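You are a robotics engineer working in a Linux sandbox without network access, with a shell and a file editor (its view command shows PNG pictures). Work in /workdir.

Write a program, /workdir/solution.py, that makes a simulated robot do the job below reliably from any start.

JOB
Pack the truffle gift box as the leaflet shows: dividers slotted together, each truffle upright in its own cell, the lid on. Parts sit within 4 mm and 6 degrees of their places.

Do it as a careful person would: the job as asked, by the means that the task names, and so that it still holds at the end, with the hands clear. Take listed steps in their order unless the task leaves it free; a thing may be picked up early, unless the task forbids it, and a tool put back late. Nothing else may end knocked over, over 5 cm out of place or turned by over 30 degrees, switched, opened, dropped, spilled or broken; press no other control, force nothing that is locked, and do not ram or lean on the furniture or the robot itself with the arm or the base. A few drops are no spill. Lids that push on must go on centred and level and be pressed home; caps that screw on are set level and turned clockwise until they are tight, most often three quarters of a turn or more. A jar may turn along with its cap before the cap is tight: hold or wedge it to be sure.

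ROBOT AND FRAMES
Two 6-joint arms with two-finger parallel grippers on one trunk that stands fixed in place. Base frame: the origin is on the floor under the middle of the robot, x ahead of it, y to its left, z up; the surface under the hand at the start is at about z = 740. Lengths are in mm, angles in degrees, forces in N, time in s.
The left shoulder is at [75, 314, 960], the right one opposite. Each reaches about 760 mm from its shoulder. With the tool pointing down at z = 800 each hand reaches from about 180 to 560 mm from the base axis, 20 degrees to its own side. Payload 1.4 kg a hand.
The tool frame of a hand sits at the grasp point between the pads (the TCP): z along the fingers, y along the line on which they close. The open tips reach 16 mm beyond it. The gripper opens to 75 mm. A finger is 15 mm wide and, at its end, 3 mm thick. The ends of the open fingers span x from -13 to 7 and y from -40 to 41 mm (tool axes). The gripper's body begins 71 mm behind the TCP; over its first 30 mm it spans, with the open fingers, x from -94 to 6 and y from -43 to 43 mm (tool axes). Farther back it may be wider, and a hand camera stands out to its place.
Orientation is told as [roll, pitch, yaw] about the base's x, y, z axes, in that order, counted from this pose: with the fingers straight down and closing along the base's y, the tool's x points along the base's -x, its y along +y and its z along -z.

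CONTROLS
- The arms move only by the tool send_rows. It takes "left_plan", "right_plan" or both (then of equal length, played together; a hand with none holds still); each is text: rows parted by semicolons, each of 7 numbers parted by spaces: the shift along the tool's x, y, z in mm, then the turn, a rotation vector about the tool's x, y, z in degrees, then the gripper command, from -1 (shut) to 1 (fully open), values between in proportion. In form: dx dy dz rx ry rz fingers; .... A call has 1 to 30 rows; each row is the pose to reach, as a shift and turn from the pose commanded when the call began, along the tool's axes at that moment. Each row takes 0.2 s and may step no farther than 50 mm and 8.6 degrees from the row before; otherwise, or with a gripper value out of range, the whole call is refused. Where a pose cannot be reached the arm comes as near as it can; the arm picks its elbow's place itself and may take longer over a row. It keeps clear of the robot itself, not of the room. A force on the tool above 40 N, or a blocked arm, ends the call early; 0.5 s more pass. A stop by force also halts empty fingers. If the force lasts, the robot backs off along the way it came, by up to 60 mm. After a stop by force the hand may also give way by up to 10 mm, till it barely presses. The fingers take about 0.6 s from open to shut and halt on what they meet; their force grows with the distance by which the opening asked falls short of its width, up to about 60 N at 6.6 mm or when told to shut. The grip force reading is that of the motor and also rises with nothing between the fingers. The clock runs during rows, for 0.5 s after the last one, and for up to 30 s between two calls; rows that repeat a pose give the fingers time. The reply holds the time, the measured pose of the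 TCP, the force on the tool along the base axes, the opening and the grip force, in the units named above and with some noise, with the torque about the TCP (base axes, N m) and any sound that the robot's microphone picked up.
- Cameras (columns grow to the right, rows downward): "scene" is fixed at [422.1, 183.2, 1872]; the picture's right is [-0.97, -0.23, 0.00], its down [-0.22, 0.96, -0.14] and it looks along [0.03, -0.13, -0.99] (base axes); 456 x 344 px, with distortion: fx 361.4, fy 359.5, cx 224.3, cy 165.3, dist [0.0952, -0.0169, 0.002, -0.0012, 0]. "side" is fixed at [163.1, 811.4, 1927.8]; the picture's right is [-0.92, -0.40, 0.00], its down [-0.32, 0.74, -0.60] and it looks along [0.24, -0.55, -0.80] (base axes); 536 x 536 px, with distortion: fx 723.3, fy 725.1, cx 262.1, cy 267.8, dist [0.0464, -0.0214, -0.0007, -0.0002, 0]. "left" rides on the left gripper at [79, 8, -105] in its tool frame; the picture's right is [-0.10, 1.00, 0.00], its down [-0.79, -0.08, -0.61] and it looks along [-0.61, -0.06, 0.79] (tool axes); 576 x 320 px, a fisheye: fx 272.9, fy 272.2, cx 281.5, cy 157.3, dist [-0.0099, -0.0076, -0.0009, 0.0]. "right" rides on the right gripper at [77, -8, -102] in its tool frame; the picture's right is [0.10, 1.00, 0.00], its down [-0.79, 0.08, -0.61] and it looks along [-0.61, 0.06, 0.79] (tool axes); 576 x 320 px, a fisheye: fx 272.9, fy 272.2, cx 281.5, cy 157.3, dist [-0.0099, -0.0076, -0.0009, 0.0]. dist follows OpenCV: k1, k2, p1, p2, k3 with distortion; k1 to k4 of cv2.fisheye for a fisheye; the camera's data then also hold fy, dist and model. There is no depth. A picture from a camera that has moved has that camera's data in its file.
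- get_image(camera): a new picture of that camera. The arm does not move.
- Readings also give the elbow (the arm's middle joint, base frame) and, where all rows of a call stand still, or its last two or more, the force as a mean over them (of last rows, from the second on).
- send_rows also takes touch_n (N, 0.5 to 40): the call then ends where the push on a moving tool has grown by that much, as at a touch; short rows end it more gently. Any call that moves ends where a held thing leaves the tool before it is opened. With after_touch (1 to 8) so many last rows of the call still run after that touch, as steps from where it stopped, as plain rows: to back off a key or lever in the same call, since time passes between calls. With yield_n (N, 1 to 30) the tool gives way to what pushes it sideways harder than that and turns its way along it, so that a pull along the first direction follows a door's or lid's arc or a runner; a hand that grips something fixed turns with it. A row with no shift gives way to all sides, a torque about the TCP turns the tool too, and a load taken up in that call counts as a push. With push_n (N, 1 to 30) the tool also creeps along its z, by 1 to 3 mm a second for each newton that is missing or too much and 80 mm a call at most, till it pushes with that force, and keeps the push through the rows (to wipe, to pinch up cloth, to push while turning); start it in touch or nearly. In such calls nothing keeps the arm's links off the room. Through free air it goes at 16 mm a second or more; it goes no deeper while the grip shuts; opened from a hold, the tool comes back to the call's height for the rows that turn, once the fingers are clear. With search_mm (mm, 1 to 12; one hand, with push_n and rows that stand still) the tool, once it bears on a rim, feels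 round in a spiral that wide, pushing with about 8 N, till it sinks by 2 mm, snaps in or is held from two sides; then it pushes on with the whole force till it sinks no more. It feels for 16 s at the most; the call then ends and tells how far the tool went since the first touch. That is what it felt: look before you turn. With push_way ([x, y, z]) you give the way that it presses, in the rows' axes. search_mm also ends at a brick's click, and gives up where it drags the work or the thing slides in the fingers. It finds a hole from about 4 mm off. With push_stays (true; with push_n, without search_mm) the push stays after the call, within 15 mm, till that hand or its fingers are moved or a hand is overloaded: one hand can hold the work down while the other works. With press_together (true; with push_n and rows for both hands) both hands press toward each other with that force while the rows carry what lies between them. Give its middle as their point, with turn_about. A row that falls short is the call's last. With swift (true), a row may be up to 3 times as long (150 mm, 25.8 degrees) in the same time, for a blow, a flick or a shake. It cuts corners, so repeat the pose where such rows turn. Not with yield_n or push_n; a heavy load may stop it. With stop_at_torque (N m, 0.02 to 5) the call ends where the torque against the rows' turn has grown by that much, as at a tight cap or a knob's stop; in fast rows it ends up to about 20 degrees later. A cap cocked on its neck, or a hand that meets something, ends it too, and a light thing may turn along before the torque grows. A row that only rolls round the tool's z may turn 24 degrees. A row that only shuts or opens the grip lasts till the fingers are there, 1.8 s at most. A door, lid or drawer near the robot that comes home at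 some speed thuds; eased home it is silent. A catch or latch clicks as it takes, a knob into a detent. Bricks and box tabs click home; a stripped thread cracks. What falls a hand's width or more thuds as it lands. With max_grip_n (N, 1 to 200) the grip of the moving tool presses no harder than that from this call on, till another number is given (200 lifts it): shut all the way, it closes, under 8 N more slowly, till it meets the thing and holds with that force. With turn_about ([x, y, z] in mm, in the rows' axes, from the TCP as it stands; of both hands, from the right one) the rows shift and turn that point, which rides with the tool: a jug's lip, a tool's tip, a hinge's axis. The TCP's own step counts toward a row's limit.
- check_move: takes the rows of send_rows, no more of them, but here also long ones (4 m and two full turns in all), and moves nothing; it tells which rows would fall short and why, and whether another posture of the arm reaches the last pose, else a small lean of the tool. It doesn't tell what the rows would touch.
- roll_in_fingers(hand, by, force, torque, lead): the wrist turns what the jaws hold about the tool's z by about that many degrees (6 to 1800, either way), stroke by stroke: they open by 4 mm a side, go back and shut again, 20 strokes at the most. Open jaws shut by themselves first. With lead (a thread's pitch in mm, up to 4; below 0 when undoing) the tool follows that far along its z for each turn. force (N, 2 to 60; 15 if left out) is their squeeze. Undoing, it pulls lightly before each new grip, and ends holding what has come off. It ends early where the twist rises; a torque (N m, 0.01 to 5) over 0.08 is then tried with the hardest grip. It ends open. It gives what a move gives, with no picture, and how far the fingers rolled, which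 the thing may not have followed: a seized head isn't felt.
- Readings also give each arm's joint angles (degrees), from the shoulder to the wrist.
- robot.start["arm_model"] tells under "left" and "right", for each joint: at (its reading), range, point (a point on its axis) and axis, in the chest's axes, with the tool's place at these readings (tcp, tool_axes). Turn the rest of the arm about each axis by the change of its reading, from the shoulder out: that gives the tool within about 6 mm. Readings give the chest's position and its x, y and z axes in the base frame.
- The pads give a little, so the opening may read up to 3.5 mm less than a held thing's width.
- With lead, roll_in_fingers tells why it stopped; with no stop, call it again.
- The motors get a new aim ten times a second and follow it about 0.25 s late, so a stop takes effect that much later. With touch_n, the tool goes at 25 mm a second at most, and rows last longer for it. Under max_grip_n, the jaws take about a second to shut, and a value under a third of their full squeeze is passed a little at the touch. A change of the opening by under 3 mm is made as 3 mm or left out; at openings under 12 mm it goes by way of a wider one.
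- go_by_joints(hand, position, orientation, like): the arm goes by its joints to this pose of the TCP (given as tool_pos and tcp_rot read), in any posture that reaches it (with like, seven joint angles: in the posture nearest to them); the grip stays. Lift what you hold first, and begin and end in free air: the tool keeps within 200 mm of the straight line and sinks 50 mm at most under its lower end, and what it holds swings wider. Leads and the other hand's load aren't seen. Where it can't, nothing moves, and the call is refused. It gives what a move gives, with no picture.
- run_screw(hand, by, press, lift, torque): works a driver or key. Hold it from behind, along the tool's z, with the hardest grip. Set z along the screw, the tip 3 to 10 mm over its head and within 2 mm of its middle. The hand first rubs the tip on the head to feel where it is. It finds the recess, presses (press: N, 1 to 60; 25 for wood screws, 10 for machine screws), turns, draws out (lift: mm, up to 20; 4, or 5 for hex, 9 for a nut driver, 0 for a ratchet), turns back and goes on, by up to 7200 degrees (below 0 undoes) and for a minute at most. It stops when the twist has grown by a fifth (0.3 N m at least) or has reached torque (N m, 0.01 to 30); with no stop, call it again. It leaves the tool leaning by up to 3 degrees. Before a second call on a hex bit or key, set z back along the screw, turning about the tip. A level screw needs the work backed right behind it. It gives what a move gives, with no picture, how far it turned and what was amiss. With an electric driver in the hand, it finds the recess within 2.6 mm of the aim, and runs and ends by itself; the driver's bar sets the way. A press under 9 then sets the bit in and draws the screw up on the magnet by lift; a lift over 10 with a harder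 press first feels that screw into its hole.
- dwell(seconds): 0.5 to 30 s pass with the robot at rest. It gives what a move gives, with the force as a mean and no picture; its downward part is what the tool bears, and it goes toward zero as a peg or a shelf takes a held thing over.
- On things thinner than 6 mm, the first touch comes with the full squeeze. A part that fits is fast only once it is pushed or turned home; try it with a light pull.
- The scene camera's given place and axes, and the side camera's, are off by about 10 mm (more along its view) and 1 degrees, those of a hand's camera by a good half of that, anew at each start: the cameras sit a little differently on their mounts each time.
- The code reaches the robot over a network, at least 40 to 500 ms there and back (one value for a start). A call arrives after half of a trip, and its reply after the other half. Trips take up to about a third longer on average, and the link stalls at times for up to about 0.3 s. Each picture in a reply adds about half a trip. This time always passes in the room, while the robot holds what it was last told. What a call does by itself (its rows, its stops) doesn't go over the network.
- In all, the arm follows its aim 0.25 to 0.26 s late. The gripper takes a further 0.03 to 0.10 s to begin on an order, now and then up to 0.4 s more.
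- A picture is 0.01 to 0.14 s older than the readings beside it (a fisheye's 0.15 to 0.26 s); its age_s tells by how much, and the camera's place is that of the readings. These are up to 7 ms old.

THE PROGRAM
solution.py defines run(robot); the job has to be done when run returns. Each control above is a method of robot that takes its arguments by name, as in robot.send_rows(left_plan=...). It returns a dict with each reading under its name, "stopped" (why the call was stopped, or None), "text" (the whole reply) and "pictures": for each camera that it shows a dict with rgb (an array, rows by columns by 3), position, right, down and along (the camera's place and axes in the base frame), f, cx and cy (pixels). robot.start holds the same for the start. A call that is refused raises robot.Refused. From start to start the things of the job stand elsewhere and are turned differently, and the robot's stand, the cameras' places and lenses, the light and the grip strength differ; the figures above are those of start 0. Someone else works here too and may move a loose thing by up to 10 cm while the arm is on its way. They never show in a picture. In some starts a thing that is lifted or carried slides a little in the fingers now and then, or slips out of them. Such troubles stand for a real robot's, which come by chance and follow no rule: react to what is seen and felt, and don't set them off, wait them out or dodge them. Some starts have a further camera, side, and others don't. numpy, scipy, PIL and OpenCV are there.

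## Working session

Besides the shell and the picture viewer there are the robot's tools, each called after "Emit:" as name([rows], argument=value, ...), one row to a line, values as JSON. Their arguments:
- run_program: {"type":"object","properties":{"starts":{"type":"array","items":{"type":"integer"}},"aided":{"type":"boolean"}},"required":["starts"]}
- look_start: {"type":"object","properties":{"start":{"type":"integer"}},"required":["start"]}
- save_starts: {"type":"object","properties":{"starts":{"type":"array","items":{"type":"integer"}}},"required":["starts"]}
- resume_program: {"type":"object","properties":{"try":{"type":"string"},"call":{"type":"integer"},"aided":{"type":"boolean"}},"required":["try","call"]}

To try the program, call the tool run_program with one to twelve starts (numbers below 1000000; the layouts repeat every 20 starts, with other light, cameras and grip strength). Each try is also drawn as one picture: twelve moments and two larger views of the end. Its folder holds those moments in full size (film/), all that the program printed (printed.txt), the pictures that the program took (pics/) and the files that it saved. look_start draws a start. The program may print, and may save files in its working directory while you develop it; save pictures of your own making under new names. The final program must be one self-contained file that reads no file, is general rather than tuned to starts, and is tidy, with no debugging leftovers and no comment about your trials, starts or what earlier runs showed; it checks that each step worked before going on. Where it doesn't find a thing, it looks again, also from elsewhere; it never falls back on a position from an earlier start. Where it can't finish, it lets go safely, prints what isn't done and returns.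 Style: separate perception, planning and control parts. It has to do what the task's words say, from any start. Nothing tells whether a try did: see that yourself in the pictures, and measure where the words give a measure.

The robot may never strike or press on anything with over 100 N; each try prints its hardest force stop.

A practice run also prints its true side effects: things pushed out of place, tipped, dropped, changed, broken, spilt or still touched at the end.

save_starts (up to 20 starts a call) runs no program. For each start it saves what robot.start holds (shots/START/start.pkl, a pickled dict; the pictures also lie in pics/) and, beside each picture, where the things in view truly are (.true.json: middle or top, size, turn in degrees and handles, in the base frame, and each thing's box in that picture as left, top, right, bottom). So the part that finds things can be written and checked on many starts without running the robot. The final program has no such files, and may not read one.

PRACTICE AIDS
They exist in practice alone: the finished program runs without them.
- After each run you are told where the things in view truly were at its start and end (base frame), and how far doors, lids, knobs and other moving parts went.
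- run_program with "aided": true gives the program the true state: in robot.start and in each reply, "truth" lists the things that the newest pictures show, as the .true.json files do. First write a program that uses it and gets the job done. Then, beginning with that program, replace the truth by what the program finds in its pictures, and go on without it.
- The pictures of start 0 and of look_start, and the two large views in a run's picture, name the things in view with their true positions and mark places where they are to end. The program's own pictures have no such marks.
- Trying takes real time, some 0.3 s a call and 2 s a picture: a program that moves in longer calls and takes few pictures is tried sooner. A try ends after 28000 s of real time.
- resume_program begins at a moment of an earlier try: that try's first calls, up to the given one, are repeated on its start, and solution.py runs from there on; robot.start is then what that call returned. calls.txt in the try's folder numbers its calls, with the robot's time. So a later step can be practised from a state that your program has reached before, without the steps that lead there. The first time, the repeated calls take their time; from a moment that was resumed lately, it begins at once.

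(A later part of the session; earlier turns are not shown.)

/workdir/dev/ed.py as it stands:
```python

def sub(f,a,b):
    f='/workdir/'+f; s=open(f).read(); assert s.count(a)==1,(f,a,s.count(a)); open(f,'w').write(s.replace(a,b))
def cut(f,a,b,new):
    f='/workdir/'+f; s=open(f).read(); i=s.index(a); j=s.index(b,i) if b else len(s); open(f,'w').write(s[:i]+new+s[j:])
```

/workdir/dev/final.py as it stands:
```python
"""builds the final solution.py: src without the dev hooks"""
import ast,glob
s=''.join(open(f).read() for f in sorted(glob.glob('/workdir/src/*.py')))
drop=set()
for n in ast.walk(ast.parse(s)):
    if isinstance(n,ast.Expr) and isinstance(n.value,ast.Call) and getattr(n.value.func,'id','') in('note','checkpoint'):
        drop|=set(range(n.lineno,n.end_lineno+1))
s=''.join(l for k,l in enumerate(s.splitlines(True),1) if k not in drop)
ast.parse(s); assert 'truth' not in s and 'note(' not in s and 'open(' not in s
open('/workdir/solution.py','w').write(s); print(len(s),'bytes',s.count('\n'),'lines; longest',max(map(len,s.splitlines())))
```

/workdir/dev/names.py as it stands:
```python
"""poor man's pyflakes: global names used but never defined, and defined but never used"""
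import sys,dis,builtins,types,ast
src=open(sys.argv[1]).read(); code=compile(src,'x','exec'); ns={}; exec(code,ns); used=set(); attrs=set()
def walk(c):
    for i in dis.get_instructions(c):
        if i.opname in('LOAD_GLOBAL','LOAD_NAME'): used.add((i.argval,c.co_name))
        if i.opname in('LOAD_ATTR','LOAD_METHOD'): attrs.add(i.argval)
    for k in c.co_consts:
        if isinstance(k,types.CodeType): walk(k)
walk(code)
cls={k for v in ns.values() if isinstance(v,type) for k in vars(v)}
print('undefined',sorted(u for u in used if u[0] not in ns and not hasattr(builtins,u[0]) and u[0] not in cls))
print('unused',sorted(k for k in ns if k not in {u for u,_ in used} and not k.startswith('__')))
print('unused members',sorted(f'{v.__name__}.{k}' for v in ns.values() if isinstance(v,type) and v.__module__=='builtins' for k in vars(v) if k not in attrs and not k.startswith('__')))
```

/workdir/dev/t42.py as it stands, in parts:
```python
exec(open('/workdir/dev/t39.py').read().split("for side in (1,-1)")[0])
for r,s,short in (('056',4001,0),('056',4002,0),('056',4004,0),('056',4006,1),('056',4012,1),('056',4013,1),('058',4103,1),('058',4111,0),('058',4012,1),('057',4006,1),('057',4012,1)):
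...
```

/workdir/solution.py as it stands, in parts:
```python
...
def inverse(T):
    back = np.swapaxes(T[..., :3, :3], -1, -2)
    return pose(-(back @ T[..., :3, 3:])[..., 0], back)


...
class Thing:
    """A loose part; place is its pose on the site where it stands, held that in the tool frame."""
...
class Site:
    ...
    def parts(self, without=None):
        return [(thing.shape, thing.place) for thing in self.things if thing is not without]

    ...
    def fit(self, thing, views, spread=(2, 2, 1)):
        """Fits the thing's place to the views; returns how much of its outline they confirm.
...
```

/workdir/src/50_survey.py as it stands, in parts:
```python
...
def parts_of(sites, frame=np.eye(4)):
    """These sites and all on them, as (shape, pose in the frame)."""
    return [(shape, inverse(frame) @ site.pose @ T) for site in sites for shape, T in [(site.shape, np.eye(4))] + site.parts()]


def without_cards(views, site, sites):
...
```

```bash
cd /workdir && rm -rf old/src_059 && cp -r src old/src_059 && python dev/final.py && python dev/names.py solution.py && awk 'length>125{print FILENAME": "FNR": "length}' solution.py; grep -n -i "trial\|start [0-9]\|earlier run\|practice\|debug\|TODO" solution.py; grep -n "#" solution.py | grep -v "=====" | cut -c1-150 | tail -45; sed -n 470,620p src/70_skills.py | grep -v "^ *note("
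```

```text
117655 bytes 2582 lines; longest 127
undefined []
unused ['run']
unused members []
solution.py: 1221: 127
1081:    trials = [Thing(truffle.kind, shape, truffle.place) for shape in TOPPLED if support < 0.92]
1082:    supports = [site.fit(trial, views) for trial in trials]
1084:        truffle, support, least = trials[np.argmax(supports)], max(supports), least_toppled
22:# Geometry: poses are 4 x 4 matrices, lengths mm, angles degrees
164:# The things of the job, each in its own frame: origin under its middle, x along it
168:TRAY_SIZE = np.array([154.8, 124.6, 8.0])       # half length, half width, height
177:STEEPEST = 56.0                                # a card that leans farther lies: no finger gets behind its top
178:GOLD_BLOOM = 0.6                               # how much thicker a card looks in pictures
415:AIR = Shape(Edges(), [])   # for a site that shows nothing: there the hand goes by its readings
468:# Perception
879:# How far a look may correct (the site's shift, its turn, the hand's height, its lean).
1002:# Colours against the trays' grey, as the logarithms of red over green, blue over green, and green.
1278:# Planning
1282:TOLERANCE = 2.6                               # a truffle that is seen farther off is centred anew
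1283:JOLTED = 3.8                                  # the same under the lid, which has to come off for it
1284:CLEAR = BOX_SIZE[2] + 36                      # a carried card's foot above the table
1285:HOVER = RIB_TOP + 2.5                         # the same, just before it meets a slot
1286:IN_CELL = 2 * TRUFFLE_RADIUS + 1.5            # an opening that frees a truffle and still fits a cell
1287:AROUND = 46.0                                 # an opening that goes round a free-standing truffle
1288:ASTRIDE = CARD_HEIGHT + 12                    # an opening that goes round a lying card
1289:PITCHES = (20, 0, 38, -22)                    # the last two have the camera or the gripper's body just over the box
1290:RELEASE = (1.2, 0.0, 5.5)                     # where a truffle is let go: high, so that the open fingers don't wedge
1291:LID_LEAD = (-0.6, 0.8, 0.0)                   # the lid is aimed inward, since friction takes a sinking hand outward
1292:IN_PLANE = np.array([1, 0, 1, 0, 1, 0])       # how a card can move between the pads
1293:WINDOW = (RIB_TOP + BOX_SIZE[2]) / 2          # between the dividers' tops and the box's rim
1295:# Places from which to look at the box: ahead, aside, height, yaw.
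1298:# The same for a dropped card.
1300:# The same for a tray. Each survey shifts them otherwise, so that the fingers hide other parts of it.
1304:# The leaflet: the parts in their order, as (kind, place in the box's frame).
1518:# Control
1844:    # The wrist bends under the pull and would lift the card, so the path sinks.
1963:    with suppress(Trouble):   # the card may turn out of the giver's light grip, which is told as a loss
2134:    with suppress(Trouble):   # the fingers may ride over its top, which is told as a loss
2312:        self.taken = None   # for the card under way: its arm, itself, and what else stood on its tray
2521:        self.right.attend(self.lid)   # so that the lid's site keeps the corrections as they are now
2558:            on_box = Site("lid", LID)   # a site of its own, since the arm's errors differ there


def take_out(arm, box, truffle, cell):
    """Takes a truffle from a cell, where there is room for the fingers only once it is in the middle."""
    if apart(truffle.place, cell) > 2:
        centre_truffle(arm, box, truffle, cell)
    tool = cell @ truffle_grip(cell)
    arm.attend(box)
    arm.move(at_height(arm.goal, max(arm.goal[2, 3], TABLE_Z + 80)), box.pose @ shift(z=45) @ tool, opening=IN_CELL)
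    see_box(arm, box)
    enter_cell(arm, box, shift(z=RELEASE[2]) @ tool)
    arm.sink(6)
    arm.grip(box, truffle, 4)
    arm.rise(15, step=4, rest=0, touching=True)
    arm.rise(45, step=15, rest=0, touching=True)


def rescue(arm, site, truffle, tray, sites):
    """Stands a stray truffle on a free spot of the tray, as nearly upright as one grip allows."""
    parts = obstacles(sites, site.pose @ truffle.place)
    cell = next((place for _, place in TRUFFLES if site.shape is BOX and in_cell(truffle, place)), None)
    if cell is None:
        grip, last_grip = righting_grips(arm, site.pose @ truffle.place, truffle.shape.axis, parts)
    else:
        cell = facing_on(site, cell, -45 * arm.side)
        last_grip = truffle_grip(cell)
    spot = free_spot(arm, tray, last_grip, parts)
    if cell is None:
        take_stray(arm, site, truffle, grip)
    else:
        take_out(arm, site, truffle, cell)
    truffle.kind, truffle.source, truffle.place, truffle.held = "stray truffle", tray, shift(z=1) @ spot, inverse(last_grip)
    check_grip(arm)
    put_back(arm)


def take_lid(arm, site):
    site.pose = facing(site.pose, 90)
    site.home = site.pose if site.home is None else site.home
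    arm.attend(site)
    grip = hover_over(arm, site, lambda: knob_grip(arm, (site.pose, site.home)), (35,), 48)
    arm.move(shift(z=20) @ site.pose @ grip)
    arm.settle(site.pose @ grip, within=1.5)
    hand = arm.eye.hand_in(arm.see(site, NEAR, keep=False))
    lid = Thing("lid", LID, np.eye(4))
    lid.held = centred(inverse(hand), (0, 0, KNOB_FOOT))
    arm.grip(site, lid, 45)
    arm.rise(24, step=6, rest=0, touching=True)
    arm.move(shift(-130, 0, 78) @ arm.goal, step=15)
    check_grip(arm)


def watch_box(arm, box):
    arm.park()
    arm.attend(box)
    arm.move(watching_pose(arm, box), opening=Arm.OPEN)


def match_arms(arm, watcher, box):
    """Corrects the arm so that it reckons the box to be where the watching arm does."""
    arm.attend(box)
    arm.move(at_height(arm.goal, max(arm.goal[2, 3], TABLE_Z + 105)), lidding_pose(box), opening=Arm.OPEN)
    hand = arm.eye.hand_in(see_box(arm, box))
    see_box(watcher, box)
    arm.correct(difference(box.pose @ hand, arm.pose))


def see_lid(watcher, box, guess, spread=(2, 2, 2, 1, 1, 1)):
    """The lid's pose in the box's frame."""
    view = watcher.see(box, (2, 0.7, 0.3, 0.1), covers=[(LID, guess)], least=0.3)
    hand = watcher.eye.hand_in(view)
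    seen = watcher.eye.in_hand(view, LID, inverse(hand) @ guess, spread, (14, 14, 5, 2, 2, 2))
    if seen is None:
        raise Trouble("lost sight of the lid")
    return hand @ seen


def is_seated(lid, seat):
    miss = untwist(inverse(seat) @ lid)
    return np.hypot(*miss[:2]) < 3.5 and miss[2] < 2.8 and np.hypot(*miss[3:5]) < 1.3 and abs(miss[5]) < 2.5


def is_closed(watcher, box):
    with suppress(Trouble):
        return is_seated(see_lid(watcher, box, lid_seat(box)), lid_seat(box))
    return False


def set_lid(arm, watcher, box):
    """Puts the lid on and presses it home, guided by the other hand's camera."""
    def moved(lid, goal, spread=(2, 2, 2, 1, 1, 1), touching=False):
        before = arm.pose
        if touching:
            arm.move(goal, step=3, touching=True)
        else:
            arm.settle(goal, within=0.5)
        check_grip(arm)
        return see_lid(watcher, box, inverse(box.pose) @ arm.pose @ inverse(before) @ box.pose @ lid, spread)

    seat = lid_seat(box)
    arm.attend(box)
    arm.move(*(arm.carrying_to(box.pose @ shift(z=z) @ seat) for z in (75, 25)), step=25)
    check_grip(arm)
    lid = see_lid(watcher, box, shift(z=25) @ seat, (5, 5, 5, 3, 3, 3))
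    for aside in ((0, 0), (0, 1), (-1, 0), (1, -1), (0, -1), (1, 0)):
        above = seat @ shift(*aside, LID_SKIRT + 4) @ shift(*LID_LEAD)
        for _ in range(4):
            lid = moved(lid, box.pose @ above @ inverse(box.pose @ lid) @ arm.pose)
            miss = untwist(inverse(above) @ lid)
            if np.abs(miss[:2]).max() + 1.5 * abs(miss[5]) < 0.8:
                break
        lid = moved(lid, shift(z=-LID_SKIRT - 8 - miss[2]) @ arm.goal, (2, 2, 3, 2, 2, 1), touching=True)
        if is_seated(lid, seat):
            break
        lid = moved(lid, shift(z=LID_SKIRT + 10) @ arm.goal, (2, 2, 3, 2, 2, 1), touching=True)
    else:
        raise Trouble("the lid doesn't go on")
    arm.rise(-10, step=3, touching=True)
    arm.rise(11, touching=True)
    arm.let_go(48)
    arm.rise(70, step=15)
    if not is_closed(watcher, box):
        raise Trouble("the lid didn't stay on")


def jolted_truffles(arm, box):
    """Looks through the lid's panes, and returns the truffles that are off their places."""
    lid = Thing("lid", LID_FRAME, lid_seat(box))
    box.things.append(lid)
    try:
        views = look_into(arm, box)
        seen = [truffle for truffle in box.truffles if box.fit(truffle, views, (3, 3, 1)) > 0.55]
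    finally:
        box.things.remove(lid)
    return [truffle for truffle in seen if min(apart(truffle.place, place) for _, place in TRUFFLES) > JOLTED]
```

```bash
cd /workdir && sed -n 1221p solution.py; sed -n 1074,1090p solution.py; python - <<'EOF'
import sys; sys.path.insert(0,'/workdir/dev')
from ed import *
sub('src/50_survey.py','''    return [(shape, inverse(frame) @ site.pose @ T) for site in sites for shape, T in [(site.shape, np.eye(4))] + site.parts()]
''','''    return [(shape, inverse(frame) @ site.pose @ T)
            for site in sites for shape, T in [(site.shape, np.eye(4))] + site.parts()]
''')
sub('src/50_survey.py','trials = [Thing(truffle.kind','guesses = [Thing(truffle.kind')
sub('src/50_survey.py','site.fit(trial, views) for trial in trials]','site.fit(guess, views) for guess in guesses]')
sub('src/50_survey.py','= trials[np.argmax','= guesses[np.argmax')
EOF
python dev/final.py && python dev/names.py solution.py; grep -n -i "trial" solution.py; cp solution.py old/final_060.py; rm -rf old/src_060; cp -r src old/src_060
```

```text
    return [(shape, inverse(frame) @ site.pose @ T) for site in sites for shape, T in [(site.shape, np.eye(4))] + site.parts()]
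    It is taken to stand, unless a toppled one fits clearly better.
    """
    truffle = Thing("truffle", TRUFFLE, place)
    support = site.fit(truffle, views, (spread, spread, 1))
    truffle.kind = flavour(site, views, truffle)
    if not truffle.kind:
        return False
    trials = [Thing(truffle.kind, shape, truffle.place) for shape in TOPPLED if support < 0.92]
    supports = [site.fit(trial, views) for trial in trials]
    if max(supports, default=0) > support + 0.05:
        truffle, support, least = trials[np.argmax(supports)], max(supports), least_toppled
    if support > least:
        site.things.append(truffle)
    return support > least


def truffle_scores(site, views, feet):
117670 bytes 2583 lines; longest 125
undefined []
unused ['run']
unused members []
```

Emit:
run_program(starts=[6001,6003,6005,6007,6008,6010,6012,6014,6016,6018])

```text
start 6001: the program ran to its end; ended at 943 s after 573 calls; force stops 0; side effects: none; picture: runs/060_start6001/film.png
truly, at the start (base frame, mm): gift box middle [564.0, -2.0, 759.0], turned -119.0 degrees; long divider middle [658.0, 350.0, 759.0], turned -90.0 degrees; long divider middle [698.0, 350.0, 759.0], turned -90.0 degrees; short divider middle [448.0, -275.0, 759.0], turned -90.0 degrees; short divider middle [483.0, -275.0, 759.0], turned -90.0 degrees; short divider middle [518.0, -275.0, 759.0], turned -90.0 degrees; carob truffle middle [468.0, 437.0, 763.0], turned -90.0 degrees; carob truffle middle [468.0, 379.0, 763.0], turned -90.0 degrees; carob truffle middle [468.0, 321.0, 763.0], turned -90.0 degrees; carob truffle middle [468.0, 263.0, 763.0], turned -90.0 degrees; coconut truffle middle [528.0, 437.0, 763.0], turned -90.0 degrees; coconut truffle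 middle [528.0, 379.0, 763.0], turned -90.0 degrees; coconut truffle middle [528.0, 321.0, 763.0], turned -90.0 degrees; coconut truffle middle [528.0, 263.0, 763.0], turned -90.0 degrees; raspberry truffle middle [588.0, 437.0, 763.0], turned -90.0 degrees; raspberry truffle middle [588.0, 379.0, 763.0], turned -90.0 degrees
truly, at the end (base frame, mm): gift box middle [407.0, 12.0, 759.0], turned -89.0 degrees; long divider middle [386.0, 12.0, 756.0], turned -89.0 degrees; long divider middle [429.0, 13.0, 756.0], turned -89.0 degrees; short divider middle [408.0, 12.0, 756.0], turned -180.0 degrees; short divider middle [407.0, 55.0, 756.0], turned -178.0 degrees; short divider middle [408.0, -29.0, 756.0], turned -179.0 degrees; carob truffle middle [451.0, -49.0, 760.0], turned -121.0 degrees; carob truffle middle [448.0, 77.0, 760.0], turned -107.0 degrees; carob truffle middle [367.0, -52.0, 760.0], turned -99.0 degrees; carob truffle middle [366.0, 75.0, 760.0], turned -87.0 degrees; coconut truffle middle [449.0, -8.0, 760.0], turned -115.0 degrees; coconut truffle middle [366.0, 33.0, 760.0], turned -106.0 degrees; coconut truffle middle [409.0, -49.0, 760.0], turned 174.0 degrees; coconut truffle middle [407.0, 76.0, 760.0], turned -176.0 degrees; raspberry truffle middle [448.0, 35.0, 760.0], turned -111.0 degrees; raspberry truffle middle [367.0, -9.0, 760.0], turned -103.0 degrees

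start 6003: the program ran to its end; ended at 851 s after 609 calls; force stops 0; side effects: none; picture: runs/060_start6003/film.png
truly, at the start (base frame, mm): gift box middle [548.0, 41.0, 759.0], turned -105.0 degrees; long divider middle [658.0, 350.0, 759.0], turned -90.0 degrees; long divider middle [698.0, 350.0, 759.0], turned -90.0 degrees; short divider middle [448.0, -275.0, 759.0], turned -90.0 degrees; short divider middle [483.0, -275.0, 759.0], turned -90.0 degrees; short divider middle [518.0, -275.0, 759.0], turned -90.0 degrees; carob truffle middle [468.0, 437.0, 763.0], turned -90.0 degrees; carob truffle middle [468.0, 379.0, 763.0], turned -90.0 degrees; carob truffle middle [468.0, 321.0, 763.0], turned -90.0 degrees; carob truffle middle [468.0, 263.0, 763.0], turned -90.0 degrees; coconut truffle middle [528.0, 437.0, 763.0], turned -90.0 degrees; coconut truffle middle [528.0, 379.0, 763.0], turned -90.0 degrees; coconut truffle middle [528.0, 321.0, 763.0], turned -90.0 degrees; coconut truffle middle [528.0, 263.0, 763.0], turned -90.0 degrees; raspberry truffle middle [588.0, 437.0, 763.0], turned -90.0 degrees; raspberry truffle middle [588.0, 379.0, 763.0], turned -90.0 degrees
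truly, at the end (base frame, mm): gift box middle [411.0, 14.0, 759.0], turned -88.0 degrees; long divider middle [390.0, 14.0, 756.0], turned -88.0 degrees; long divider middle [432.0, 15.0, 756.0], turned -88.0 degrees; short divider middle [411.0, 15.0, 756.0], turned -180.0 degrees; short divider middle [410.0, 57.0, 756.0], turned -179.0 degrees; short divider middle [412.0, -28.0, 756.0], turned -177.0 degrees; carob truffle middle [454.0, -47.0, 760.0], turned -120.0 degrees; carob truffle middle [452.0, 79.0, 760.0], turned -108.0 degrees; carob truffle middle [371.0, -50.0, 760.0], turned -96.0 degrees; carob truffle middle [367.0, 76.0, 760.0], turned -85.0 degrees; coconut truffle middle [452.0, -5.0, 760.0], turned -114.0 degrees; coconut truffle middle [369.0, 33.0, 760.0], turned -105.0 degrees; coconut truffle middle [414.0, -50.0, 760.0], turned 175.0 degrees; coconut truffle middle [410.0, 76.0, 760.0], turned -170.0 degrees; raspberry truffle middle [453.0, 37.0, 760.0], turned -110.0 degrees; raspberry truffle middle [371.0, -8.0, 760.0], turned -103.0 degrees

start 6005: the program ran to its end; ended at 1146 s after 671 calls; force stops 0; side effects: none; picture: runs/060_start6005/film.png
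truly, at the start (base frame, mm): gift box middle [584.0, 2.0, 759.0], turned -65.0 degrees; long divider middle [649.0, 358.0, 759.0], turned -90.0 degrees; long divider middle [689.0, 358.0, 759.0], turned -90.0 degrees; short divider middle [448.0, -275.0, 759.0], turned -90.0 degrees; short divider middle [483.0, -275.0, 759.0], turned -90.0 degrees; short divider middle [518.0, -275.0, 759.0], turned -90.0 degrees; carob truffle middle [459.0, 446.0, 763.0], turned -90.0 degrees; carob truffle middle [459.0, 388.0, 763.0], turned -90.0 degrees; carob truffle middle [458.0, 330.0, 763.0], turned -90.0 degrees; carob truffle middle [458.0, 272.0, 763.0], turned -90.0 degrees; coconut truffle middle [519.0, 445.0, 763.0], turned -90.0 degrees; coconut truffle middle [519.0, 387.0, 763.0], turned -90.0 degrees; coconut truffle middle [518.0, 329.0, 763.0], turned -90.0 degrees; coconut truffle middle [518.0, 271.0, 763.0], turned -90.0 degrees; raspberry truffle middle [579.0, 445.0, 763.0], turned -90.0 degrees; raspberry truffle middle [579.0, 387.0, 763.0], turned -90.0 degrees
truly, at the end (base frame, mm): gift box middle [405.0, 14.0, 759.0], turned -90.0 degrees; long divider middle [427.0, 15.0, 756.0], turned -90.0 degrees; long divider middle [384.0, 15.0, 756.0], turned -90.0 degrees; short divider middle [405.0, 15.0, 756.0], turned 179.0 degrees; short divider middle [405.0, -28.0, 756.0], turned 180.0 degrees; short divider middle [406.0, 57.0, 756.0], turned -179.0 degrees; carob truffle middle [364.0, 78.0, 760.0], turned -121.0 degrees; carob truffle middle [365.0, -49.0, 760.0], turned -110.0 degrees; carob truffle middle [447.0, 77.0, 760.0], turned -99.0 degrees; carob truffle middle [448.0, -49.0, 760.0], turned -86.0 degrees; coconut truffle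 middle [363.0, 36.0, 760.0], turned -115.0 degrees; coconut truffle middle [447.0, -6.0, 760.0], turned -105.0 degrees; coconut truffle middle [405.0, 76.0, 760.0], turned 172.0 degrees; coconut truffle middle [405.0, -49.0, 760.0], turned -178.0 degrees; raspberry truffle middle [364.0, -6.0, 760.0], turned -111.0 degrees; raspberry truffle middle [447.0, 36.0, 760.0], turned -105.0 degrees

start 6007: the program ran to its end; ended at 1006 s after 674 calls; force stops 0; side effects: none; picture: runs/060_start6007/film.png
truly, at the start (base frame, mm): gift box middle [568.0, -18.0, 759.0], turned -79.0 degrees; long divider middle [658.0, 350.0, 759.0], turned -90.0 degrees; long divider middle [698.0, 350.0, 759.0], turned -90.0 degrees; short divider middle [448.0, -275.0, 759.0], turned -90.0 degrees; short divider middle [483.0, -275.0, 759.0], turned -90.0 degrees; short divider middle [518.0, -275.0, 759.0], turned -90.0 degrees; carob truffle middle [468.0, 437.0, 763.0], turned -90.0 degrees; carob truffle middle [468.0, 379.0, 763.0], turned -90.0 degrees; carob truffle middle [468.0, 321.0, 763.0], turned -90.0 degrees; carob truffle middle [468.0, 263.0, 763.0], turned -90.0 degrees; coconut truffle middle [528.0, 437.0, 763.0], turned -90.0 degrees; coconut truffle middle [528.0, 379.0, 763.0], turned -90.0 degrees; coconut truffle middle [528.0, 321.0, 763.0], turned -90.0 degrees; coconut truffle middle [528.0, 263.0, 763.0], turned -90.0 degrees; raspberry truffle middle [588.0, 437.0, 763.0], turned -90.0 degrees; raspberry truffle middle [588.0, 379.0, 763.0], turned -90.0 degrees
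truly, at the end (base frame, mm): gift box middle [409.0, 18.0, 759.0], turned -87.0 degrees; long divider middle [430.0, 20.0, 756.0], turned -87.0 degrees; long divider middle [389.0, 17.0, 756.0], turned -87.0 degrees; short divider middle [409.0, 18.0, 756.0], turned -175.0 degrees; short divider middle [411.0, -24.0, 756.0], turned -176.0 degrees; short divider middle [407.0, 60.0, 756.0], turned -175.0 degrees; carob truffle middle [365.0, 80.0, 760.0], turned -116.0 degrees; carob truffle middle [372.0, -46.0, 760.0], turned -105.0 degrees; carob truffle middle [449.0, 84.0, 760.0], turned -98.0 degrees; carob truffle middle [453.0, -43.0, 760.0], turned -32.0 degrees; coconut truffle middle [367.0, 38.0, 760.0], turned -110.0 degrees; coconut truffle middle [453.0, 0.0, 760.0], turned -103.0 degrees; coconut truffle middle [407.0, 80.0, 760.0], turned 176.0 degrees; coconut truffle middle [413.0, -44.0, 760.0], turned -173.0 degrees; raspberry truffle middle [368.0, -4.0, 760.0], turned -107.0 degrees; raspberry truffle middle [451.0, 42.0, 760.0], turned -101.0 degrees
Trouble (place a carob truffle): the left arm was stopped: stopped in row 5 (left hand): the held thing left the tool; the commanded pose is now the measured one
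Trouble (put the lid on): the right arm was stopped: stopped in row 6 (right hand): the held thing left the tool; the commanded pose is now the measured one

start 6008: the program ran to its end; ended at 827 s after 585 calls; force stops 0; side effects: none; picture: runs/060_start6008/film.png
truly, at the start (base frame, mm): gift box middle [546.0, 52.0, 759.0], turned -80.0 degrees; long divider middle [653.0, 345.0, 759.0], turned -92.0 degrees; long divider middle [693.0, 344.0, 759.0], turned -92.0 degrees; short divider middle [448.0, -275.0, 759.0], turned -90.0 degrees; short divider middle [483.0, -275.0, 759.0], turned -90.0 degrees; short divider middle [518.0, -275.0, 759.0], turned -90.0 degrees; carob truffle middle [466.0, 438.0, 763.0], turned -92.0 degrees; carob truffle middle [464.0, 380.0, 763.0], turned -92.0 degrees; carob truffle middle [462.0, 322.0, 763.0], turned -92.0 degrees; carob truffle middle [461.0, 264.0, 763.0], turned -92.0 degrees; coconut truffle middle [526.0, 436.0, 763.0], turned -92.0 degrees; coconut truffle middle [524.0, 378.0, 763.0], turned -92.0 degrees; coconut truffle middle [522.0, 320.0, 763.0], turned -92.0 degrees; coconut truffle middle [521.0, 262.0, 763.0], turned -92.0 degrees; raspberry truffle middle [586.0, 434.0, 763.0], turned -92.0 degrees; raspberry truffle middle [584.0, 376.0, 763.0], turned -92.0 degrees
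truly, at the end (base frame, mm): gift box middle [402.0, 20.0, 759.0], turned -92.0 degrees; long divider middle [423.0, 19.0, 756.0], turned -92.0 degrees; long divider middle [380.0, 20.0, 756.0], turned -92.0 degrees; short divider middle [402.0, 20.0, 756.0], turned 178.0 degrees; short divider middle [400.0, -23.0, 756.0], turned 178.0 degrees; short divider middle [403.0, 62.0, 756.0], turned 177.0 degrees; carob truffle middle [364.0, 82.0, 760.0], turned -123.0 degrees; carob truffle middle [357.0, -41.0, 760.0], turned -110.0 degrees; carob truffle middle [444.0, 82.0, 760.0], turned -100.0 degrees; carob truffle middle [439.0, -44.0, 760.0], turned -88.0 degrees; coconut truffle middle [362.0, 42.0, 760.0], turned -116.0 degrees; coconut truffle middle [443.0, -3.0, 760.0], turned -107.0 degrees; coconut truffle middle [405.0, 83.0, 760.0], turned 171.0 degrees; coconut truffle middle [399.0, -43.0, 760.0], turned -179.0 degrees; raspberry truffle middle [359.0, 1.0, 760.0], turned -112.0 degrees; raspberry truffle middle [444.0, 40.0, 760.0], turned -106.0 degrees

start 6010: the program ran to its end; ended at 819 s after 586 calls; force stops 0; side effects: none; picture: runs/060_start6010/film.png
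truly, at the start (base frame, mm): gift box middle [564.0, 57.0, 759.0], turned -99.0 degrees; long divider middle [658.0, 350.0, 759.0], turned -90.0 degrees; long divider middle [698.0, 350.0, 759.0], turned -90.0 degrees; short divider middle [448.0, -275.0, 759.0], turned -90.0 degrees; short divider middle [483.0, -275.0, 759.0], turned -90.0 degrees; short divider middle [518.0, -275.0, 759.0], turned -90.0 degrees; carob truffle middle [468.0, 437.0, 763.0], turned -90.0 degrees; carob truffle middle [468.0, 379.0, 763.0], turned -90.0 degrees; carob truffle middle [468.0, 321.0, 763.0], turned -90.0 degrees; carob truffle middle [468.0, 263.0, 763.0], turned -90.0 degrees; coconut truffle middle [528.0, 437.0, 763.0], turned -90.0 degrees; coconut truffle middle [528.0, 379.0, 763.0], turned -90.0 degrees; coconut truffle middle [528.0, 321.0, 763.0], turned -90.0 degrees; coconut truffle middle [528.0, 263.0, 763.0], turned -90.0 degrees; raspberry truffle middle [588.0, 437.0, 763.0], turned -90.0 degrees; raspberry truffle middle [588.0, 379.0, 763.0], turned -90.0 degrees
truly, at the end (base frame, mm): gift box middle [409.0, 12.0, 759.0], turned -91.0 degrees; long divider middle [388.0, 11.0, 756.0], turned -91.0 degrees; long divider middle [431.0, 12.0, 756.0], turned -91.0 degrees; short divider middle [410.0, 12.0, 756.0], turned -179.0 degrees; short divider middle [410.0, 54.0, 756.0], turned 180.0 degrees; short divider middle [409.0, -30.0, 756.0], turned -179.0 degrees; carob truffle middle [452.0, -51.0, 760.0], turned -121.0 degrees; carob truffle middle [455.0, 75.0, 760.0], turned -110.0 degrees; carob truffle middle [367.0, -50.0, 760.0], turned -99.0 degrees; carob truffle middle [369.0, 76.0, 760.0], turned -87.0 degrees; coconut truffle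 middle [451.0, -10.0, 760.0], turned -116.0 degrees; coconut truffle middle [367.0, 33.0, 760.0], turned -107.0 degrees; coconut truffle middle [410.0, -50.0, 760.0], turned 173.0 degrees; coconut truffle middle [411.0, 74.0, 760.0], turned -176.0 degrees; raspberry truffle middle [453.0, 32.0, 760.0], turned -112.0 degrees; raspberry truffle middle [367.0, -9.0, 760.0], turned -105.0 degrees

start 6012: the program ran to its end; ended at 943 s after 601 calls; force stops 0; side effects: none; picture: runs/060_start6012/film.png
truly, at the start (base frame, mm): gift box middle [570.0, 30.0, 759.0], turned -72.0 degrees; long divider middle [658.0, 350.0, 759.0], turned -90.0 degrees; long divider middle [698.0, 350.0, 759.0], turned -90.0 degrees; short divider middle [448.0, -275.0, 759.0], turned -90.0 degrees; short divider middle [483.0, -275.0, 759.0], turned -90.0 degrees; short divider middle [518.0, -275.0, 759.0], turned -90.0 degrees; carob truffle middle [468.0, 437.0, 763.0], turned -90.0 degrees; carob truffle middle [468.0, 379.0, 763.0], turned -90.0 degrees; carob truffle middle [468.0, 321.0, 763.0], turned -90.0 degrees; carob truffle middle [468.0, 263.0, 763.0], turned -90.0 degrees; coconut truffle middle [528.0, 437.0, 763.0], turned -90.0 degrees; coconut truffle middle [528.0, 379.0, 763.0], turned -90.0 degrees; coconut truffle middle [528.0, 321.0, 763.0], turned -90.0 degrees; coconut truffle middle [528.0, 263.0, 763.0], turned -90.0 degrees; raspberry truffle middle [588.0, 437.0, 763.0], turned -90.0 degrees; raspberry truffle middle [588.0, 379.0, 763.0], turned -90.0 degrees
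truly, at the end (base frame, mm): gift box middle [413.0, 15.0, 759.0], turned -87.0 degrees; long divider middle [433.0, 17.0, 756.0], turned -87.0 degrees; long divider middle [392.0, 15.0, 756.0], turned -87.0 degrees; short divider middle [413.0, 16.0, 756.0], turned -177.0 degrees; short divider middle [415.0, -26.0, 756.0], turned -176.0 degrees; short divider middle [410.0, 58.0, 756.0], turned -175.0 degrees; carob truffle middle [368.0, 78.0, 760.0], turned -122.0 degrees; carob truffle middle [375.0, -49.0, 760.0], turned -104.0 degrees; carob truffle middle [450.0, 81.0, 760.0], turned -94.0 degrees; carob truffle middle [458.0, -44.0, 760.0], turned -76.0 degrees; coconut truffle middle [370.0, 36.0, 760.0], turned -104.0 degrees; coconut truffle middle [454.0, -5.0, 760.0], turned -103.0 degrees; coconut truffle middle [410.0, 78.0, 760.0], turned 177.0 degrees; coconut truffle middle [416.0, -47.0, 760.0], turned -172.0 degrees; raspberry truffle middle [372.0, -7.0, 760.0], turned -108.0 degrees; raspberry truffle middle [454.0, 41.0, 760.0], turned -102.0 degrees

start 6014: the program ran to its end; ended at 881 s after 586 calls; force stops 0; side effects: none; picture: runs/060_start6014/film.png
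truly, at the start (base frame, mm): gift box middle [556.0, 30.0, 759.0], turned -98.0 degrees; long divider middle [658.0, 350.0, 759.0], turned -90.0 degrees; long divider middle [698.0, 350.0, 759.0], turned -90.0 degrees; short divider middle [448.0, -275.0, 759.0], turned -90.0 degrees; short divider middle [483.0, -275.0, 759.0], turned -90.0 degrees; short divider middle [518.0, -275.0, 759.0], turned -90.0 degrees; carob truffle middle [468.0, 437.0, 763.0], turned -90.0 degrees; carob truffle middle [468.0, 379.0, 763.0], turned -90.0 degrees; carob truffle middle [468.0, 321.0, 763.0], turned -90.0 degrees; carob truffle middle [468.0, 263.0, 763.0], turned -90.0 degrees; coconut truffle middle [528.0, 437.0, 763.0], turned -90.0 degrees; coconut truffle middle [528.0, 379.0, 763.0], turned -90.0 degrees; coconut truffle middle [528.0, 321.0, 763.0], turned -90.0 degrees; coconut truffle middle [528.0, 263.0, 763.0], turned -90.0 degrees; raspberry truffle middle [588.0, 437.0, 763.0], turned -90.0 degrees; raspberry truffle middle [588.0, 379.0, 763.0], turned -90.0 degrees
truly, at the end (base frame, mm): gift box middle [408.0, 13.0, 759.0], turned -88.0 degrees; long divider middle [387.0, 12.0, 756.0], turned -88.0 degrees; long divider middle [429.0, 13.0, 756.0], turned -88.0 degrees; short divider middle [408.0, 13.0, 756.0], turned -179.0 degrees; short divider middle [406.0, 55.0, 756.0], turned -179.0 degrees; short divider middle [410.0, -29.0, 756.0], turned -179.0 degrees; carob truffle middle [453.0, -49.0, 760.0], turned -116.0 degrees; carob truffle middle [448.0, 77.0, 760.0], turned -105.0 degrees; carob truffle middle [370.0, -52.0, 760.0], turned -96.0 degrees; carob truffle middle [365.0, 74.0, 760.0], turned -84.0 degrees; coconut truffle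 middle [450.0, -5.0, 760.0], turned -112.0 degrees; coconut truffle middle [365.0, 33.0, 760.0], turned -104.0 degrees; coconut truffle middle [411.0, -49.0, 760.0], turned 176.0 degrees; coconut truffle middle [406.0, 75.0, 760.0], turned -173.0 degrees; raspberry truffle middle [451.0, 34.0, 760.0], turned -108.0 degrees; raspberry truffle middle [366.0, -9.0, 760.0], turned -102.0 degrees

start 6016: the program ran to its end; ended at 1169 s after 647 calls; force stops 0; side effects: none; picture: runs/060_start6016/film.png
truly, at the start (base frame, mm): gift box middle [552.0, -4.0, 759.0], turned -70.0 degrees; long divider middle [658.0, 350.0, 759.0], turned -90.0 degrees; long divider middle [698.0, 350.0, 759.0], turned -90.0 degrees; short divider middle [448.0, -275.0, 759.0], turned -90.0 degrees; short divider middle [483.0, -275.0, 759.0], turned -90.0 degrees; short divider middle [518.0, -275.0, 759.0], turned -90.0 degrees; carob truffle middle [468.0, 437.0, 763.0], turned -90.0 degrees; carob truffle middle [468.0, 379.0, 763.0], turned -90.0 degrees; carob truffle middle [468.0, 321.0, 763.0], turned -90.0 degrees; carob truffle middle [468.0, 263.0, 763.0], turned -90.0 degrees; coconut truffle middle [528.0, 437.0, 763.0], turned -90.0 degrees; coconut truffle middle [528.0, 379.0, 763.0], turned -90.0 degrees; coconut truffle middle [528.0, 321.0, 763.0], turned -90.0 degrees; coconut truffle middle [528.0, 263.0, 763.0], turned -90.0 degrees; raspberry truffle middle [588.0, 437.0, 763.0], turned -90.0 degrees; raspberry truffle middle [588.0, 379.0, 763.0], turned -90.0 degrees
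truly, at the end (base frame, mm): gift box middle [402.0, 2.0, 759.0], turned -89.0 degrees; long divider middle [423.0, 3.0, 756.0], turned -89.0 degrees; long divider middle [381.0, 3.0, 756.0], turned -89.0 degrees; short divider middle [402.0, 3.0, 756.0], turned 179.0 degrees; short divider middle [402.0, -40.0, 756.0], turned -179.0 degrees; short divider middle [401.0, 45.0, 756.0], turned -179.0 degrees; carob truffle middle [359.0, 66.0, 760.0], turned -118.0 degrees; carob truffle middle [361.0, -62.0, 760.0], turned -107.0 degrees; carob truffle middle [443.0, 66.0, 760.0], turned -99.0 degrees; carob truffle middle [444.0, -61.0, 760.0], turned -84.0 degrees; coconut truffle middle [360.0, 24.0, 760.0], turned -113.0 degrees; coconut truffle middle [443.0, -19.0, 760.0], turned -104.0 degrees; coconut truffle middle [400.0, 65.0, 760.0], turned 175.0 degrees; coconut truffle middle [402.0, -60.0, 760.0], turned -175.0 degrees; raspberry truffle middle [359.0, -18.0, 760.0], turned -106.0 degrees; raspberry truffle middle [443.0, 25.0, 760.0], turned -102.0 degrees
Trouble (calibrate the right arm): the looks at the box don't agree

start 6018: the program ran to its end; ended at 815 s after 553 calls; force stops 0; side effects: none; picture: runs/060_start6018/film.png
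truly, at the start (base frame, mm): gift box middle [548.0, 24.0, 759.0], turned -110.0 degrees; long divider middle [654.0, 345.0, 759.0], turned -91.0 degrees; long divider middle [694.0, 344.0, 759.0], turned -91.0 degrees; short divider middle [448.0, -275.0, 759.0], turned -90.0 degrees; short divider middle [483.0, -275.0, 759.0], turned -90.0 degrees; short divider middle [518.0, -275.0, 759.0], turned -90.0 degrees; carob truffle middle [466.0, 436.0, 763.0], turned -91.0 degrees; carob truffle middle [465.0, 378.0, 763.0], turned -91.0 degrees; carob truffle middle [464.0, 320.0, 763.0], turned -91.0 degrees; carob truffle middle [462.0, 262.0, 763.0], turned -91.0 degrees; coconut truffle middle [526.0, 435.0, 763.0], turned -91.0 degrees; coconut truffle middle [525.0, 377.0, 763.0], turned -91.0 degrees; coconut truffle middle [524.0, 319.0, 763.0], turned -91.0 degrees; coconut truffle middle [522.0, 261.0, 763.0], turned -91.0 degrees; raspberry truffle middle [586.0, 433.0, 763.0], turned -91.0 degrees; raspberry truffle middle [585.0, 375.0, 763.0], turned -91.0 degrees
truly, at the end (base frame, mm): gift box middle [407.0, 23.0, 759.0], turned -89.0 degrees; long divider middle [386.0, 23.0, 756.0], turned -89.0 degrees; long divider middle [428.0, 24.0, 756.0], turned -89.0 degrees; short divider middle [407.0, 23.0, 756.0], turned -179.0 degrees; short divider middle [407.0, 66.0, 756.0], turned -179.0 degrees; short divider middle [408.0, -19.0, 756.0], turned -178.0 degrees; carob truffle middle [449.0, -39.0, 760.0], turned -117.0 degrees; carob truffle middle [447.0, 88.0, 760.0], turned -106.0 degrees; carob truffle middle [365.0, -39.0, 760.0], turned -96.0 degrees; carob truffle middle [365.0, 86.0, 760.0], turned -84.0 degrees; coconut truffle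 middle [448.0, 4.0, 760.0], turned -112.0 degrees; coconut truffle middle [365.0, 44.0, 760.0], turned -105.0 degrees; coconut truffle middle [407.0, -40.0, 760.0], turned 175.0 degrees; coconut truffle middle [406.0, 85.0, 760.0], turned -175.0 degrees; raspberry truffle middle [449.0, 46.0, 760.0], turned -109.0 degrees; raspberry truffle middle [366.0, 2.0, 760.0], turned -102.0 degrees
```

```bash
cd /workdir; cat dev/ends.py; cat dev/endcheck.py | head -30; ls runs/060_start6007 runs/060_start6007/film; python dev/ends.py 060
```

```text
import sys,glob
from PIL import Image, ImageDraw
rs=sorted(sum((glob.glob(f'/workdir/runs/{a}*') for a in sys.argv[1:]),[]))
W=Image.new('RGB',(380*5,290*((len(rs)+4)//5)))
for k,r in enumerate(rs):
    f=sorted(glob.glob(r+'/pics/*_left.png'),key=lambda p:int(p.split('/')[-1].split('_')[0]))[-1]
    i=Image.open(f).rotate(180).crop((60,30,440,320)); ImageDraw.Draw(i).text((4,4),r.split('start')[-1],fill='yellow',font_size=18); W.paste(i,(380*(k%5),290*(k//5)))
W.save('/tmp/a.png')
import sys,glob,pickle,numpy as np
for r in sorted(sum((glob.glob(f'/workdir/runs/{a}*') for a in sys.argv[1:]),[])):
    T=pickle.load(open(r+'/log.pkl','rb'))[-1]['truth']; b=next(t for t in T if 'box' in t['name'])
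    P=[t for t in T if 'truffle' in t['name']]
    if any(t['centre'][2]>761 for t in P): continue
    p=np.array([t['centre'][:2] for t in P])-b['centre'][:2]
    def errs(yaw):
        a=np.radians(yaw); q=p@np.array([[np.cos(a),-np.sin(a)],[np.sin(a),np.cos(a)]])
        return np.hypot(q[:,0]-(np.floor(q[:,0]/42)+.5)*42,q[:,1]-np.round(q[:,1]/42)*42)
    print(r[-3:],errs(b['yaw']).round(1),'tilt',max(t['tilt'] for t in T),b['centre'],b['yaw'])
runs/060_start6007:
calls.txt
film
film.png
pics
printed.txt
solution.py

runs/060_start6007/film:
00_0s.png
01_36s.png
02_74s.png
03_125s.png
04_177s.png
05_250s.png
06_349s.png
07_477s.png
08_652s.png
09_770s.png
10_904s.png
11_1006s.png
```

View /tmp/a.png

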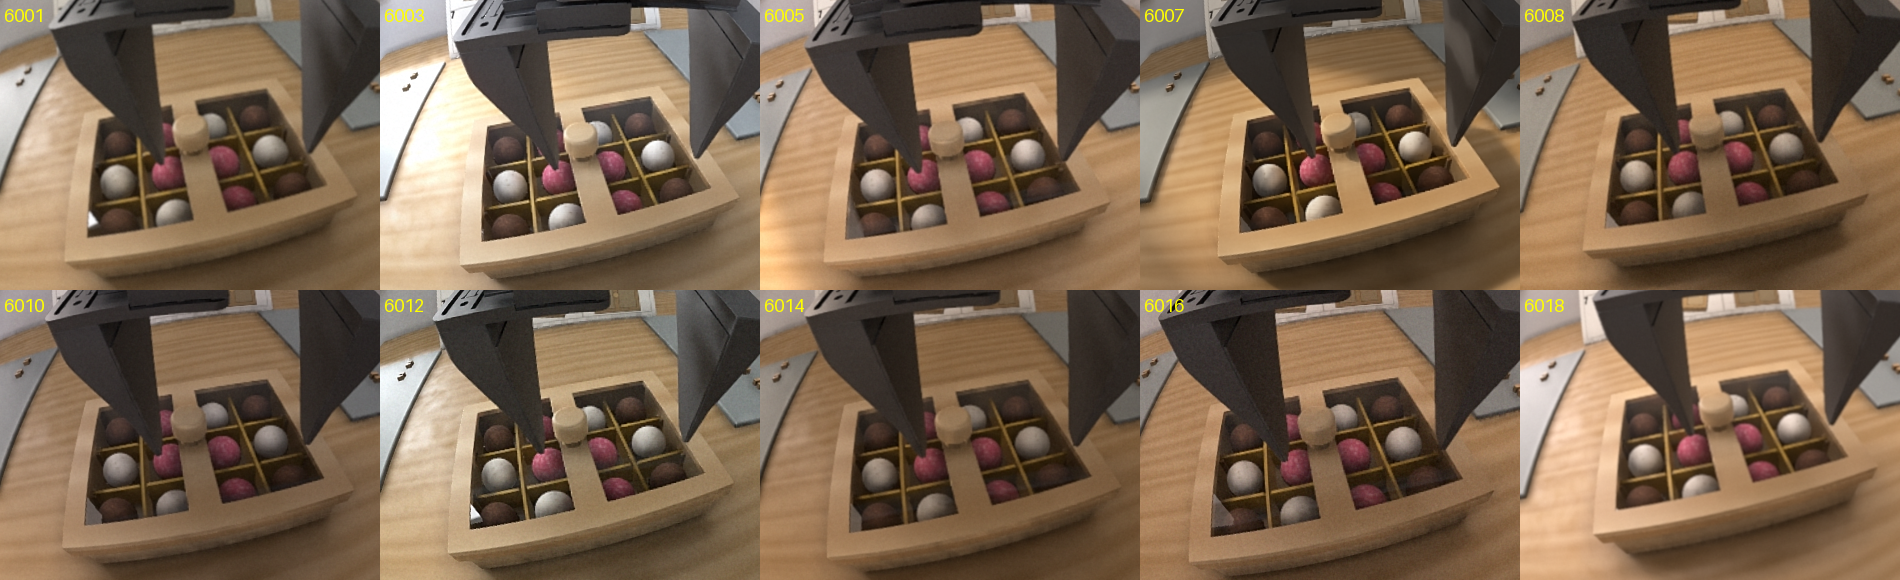

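```bash
cd /workdir && python - <<'EOF'
import numpy as np
D={
6001:[(407,12,-89),[(386,12,-89),(429,13,-89),(408,12,-180),(407,55,-178),(408,-29,-179)],[(451,-49),(448,77),(367,-52),(366,75),(449,-8),(366,33),(409,-49),(407,76),(448,35),(367,-9)]],
6003:[(411,14,-88),[(390,14,-88),(432,15,-88),(411,15,-180),(410,57,-179),(412,-28,-177)],[(454,-47),(452,79),(371,-50),(367,76),(452,-5),(369,33),(414,-50),(410,76),(453,37),(371,-8)]],
6005:[(405,14,-90),[(427,15,-90),(384,15,-90),(405,15,179),(405,-28,180),(406,57,-179)],[(364,78),(365,-49),(447,77),(448,-49),(363,36),(447,-6),(405,76),(405,-49),(364,-6),(447,36)]],
6007:[(409,18,-87),[(430,20,-87),(389,17,-87),(409,18,-175),(411,-24,-176),(407,60,-175)],[(365,80),(372,-46),(449,84),(453,-43),(367,38),(453,0),(407,80),(413,-44),(368,-4),(451,42)]],
6008:[(402,20,-92),[(423,19,-92),(380,20,-92),(402,20,178),(400,-23,178),(403,62,177)],[(364,82),(357,-41),(444,82),(439,-44),(362,42),(443,-3),(405,83),(399,-43),(359,1),(444,40)]],
6010:[(409,12,-91),[(388,11,-91),(431,12,-91),(410,12,-179),(410,54,180),(409,-30,-179)],[(452,-51),(455,75),(367,-50),(369,76),(451,-10),(367,33),(410,-50),(411,74),(453,32),(367,-9)]],
6012:[(413,15,-87),[(433,17,-87),(392,15,-87),(413,16,-177),(415,-26,-176),(410,58,-175)],[(368,78),(375,-49),(450,81),(458,-44),(370,36),(454,-5),(410,78),(416,-47),(372,-7),(454,41)]],
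6014:[(408,13,-88),[(387,12,-88),(429,13,-88),(408,13,-179),(406,55,-179),(410,-29,-179)],[(453,-49),(448,77),(370,-52),(365,74),(450,-5),(365,33),(411,-49),(406,75),(451,34),(366,-9)]],
6016:[(402,2,-89),[(423,3,-89),(381,3,-89),(402,3,179),(402,-40,-179),(401,45,-179)],[(359,66),(361,-62),(443,66),(444,-61),(360,24),(443,-19),(400,65),(402,-60),(359,-18),(443,25)]],
6018:[(407,23,-89),[(386,23,-89),(428,24,-89),(407,23,-179),(407,66,-179),(408,-19,-178)],[(449,-39),(447,88),(365,-39),(365,86),(448,4),(365,44),(407,-40),(406,85),(449,46),(366,2)]]}
for s,(b,c,t) in D.items():
    a=np.radians(b[2]); R=np.array([[np.cos(a),-np.sin(a)],[np.sin(a),np.cos(a)]])
    q=(np.array(t)-b[:2])@R; e=np.hypot(q[:,0]-(np.floor(q[:,0]/42)+.5)*42,q[:,1]-np.round(q[:,1]/42)*42)
    c=np.array(c,float); p=(c[:,:2]-b[:2])@R; ec=np.hypot(*(p-np.round(p/21)*21).T); ea=np.abs((c[:,2]-b[2]+45)%90-45)
    print(s,'truffles max %.1f mm'%e.max(),'dividers max %.1f mm %.0f deg'%(ec.max(),ea.max()))
EOF
grep -n "stopped\|left the" runs/060_start6007/calls.txt | head -4 | cut -c1-200; sed -n 20,50p runs/060_start6016/calls.txt | cut -c1-90 | grep -n "get_image"; ls runs/060_start6016/pics | grep scene.png
```

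```text
6001 truffles max 2.2 mm dividers max 1.2 mm 1 deg
6003 truffles max 1.8 mm dividers max 1.1 mm 2 deg
6005 truffles max 2.0 mm dividers max 1.4 mm 1 deg
6007 truffles max 2.0 mm dividers max 1.0 mm 2 deg
6008 truffles max 3.0 mm dividers max 1.3 mm 1 deg
6010 truffles max 3.0 mm dividers max 1.4 mm 2 deg
6012 truffles max 2.8 mm dividers max 1.3 mm 2 deg
6014 truffles max 2.3 mm dividers max 0.7 mm 1 deg
6016 truffles max 2.2 mm dividers max 1.4 mm 2 deg
6018 truffles max 2.0 mm dividers max 1.2 mm 1 deg
2:21 34.5 s get_image
4:23 36.9 s get_image
11:30 51.2 s get_image
13:32 53.9 s get_image
15:34 57.4 s get_image
17:36 62.0 s get_image
20:39 69.6 s get_image
21:40 70.5 s get_image
23:42 74.1 s get_image
25:44 79.0 s get_image
27:46 86.5 s get_image
29:48 90.4 s get_image
31:50 92.9 s get_image
000_scene.png
021_scene.png
056_scene.png
```

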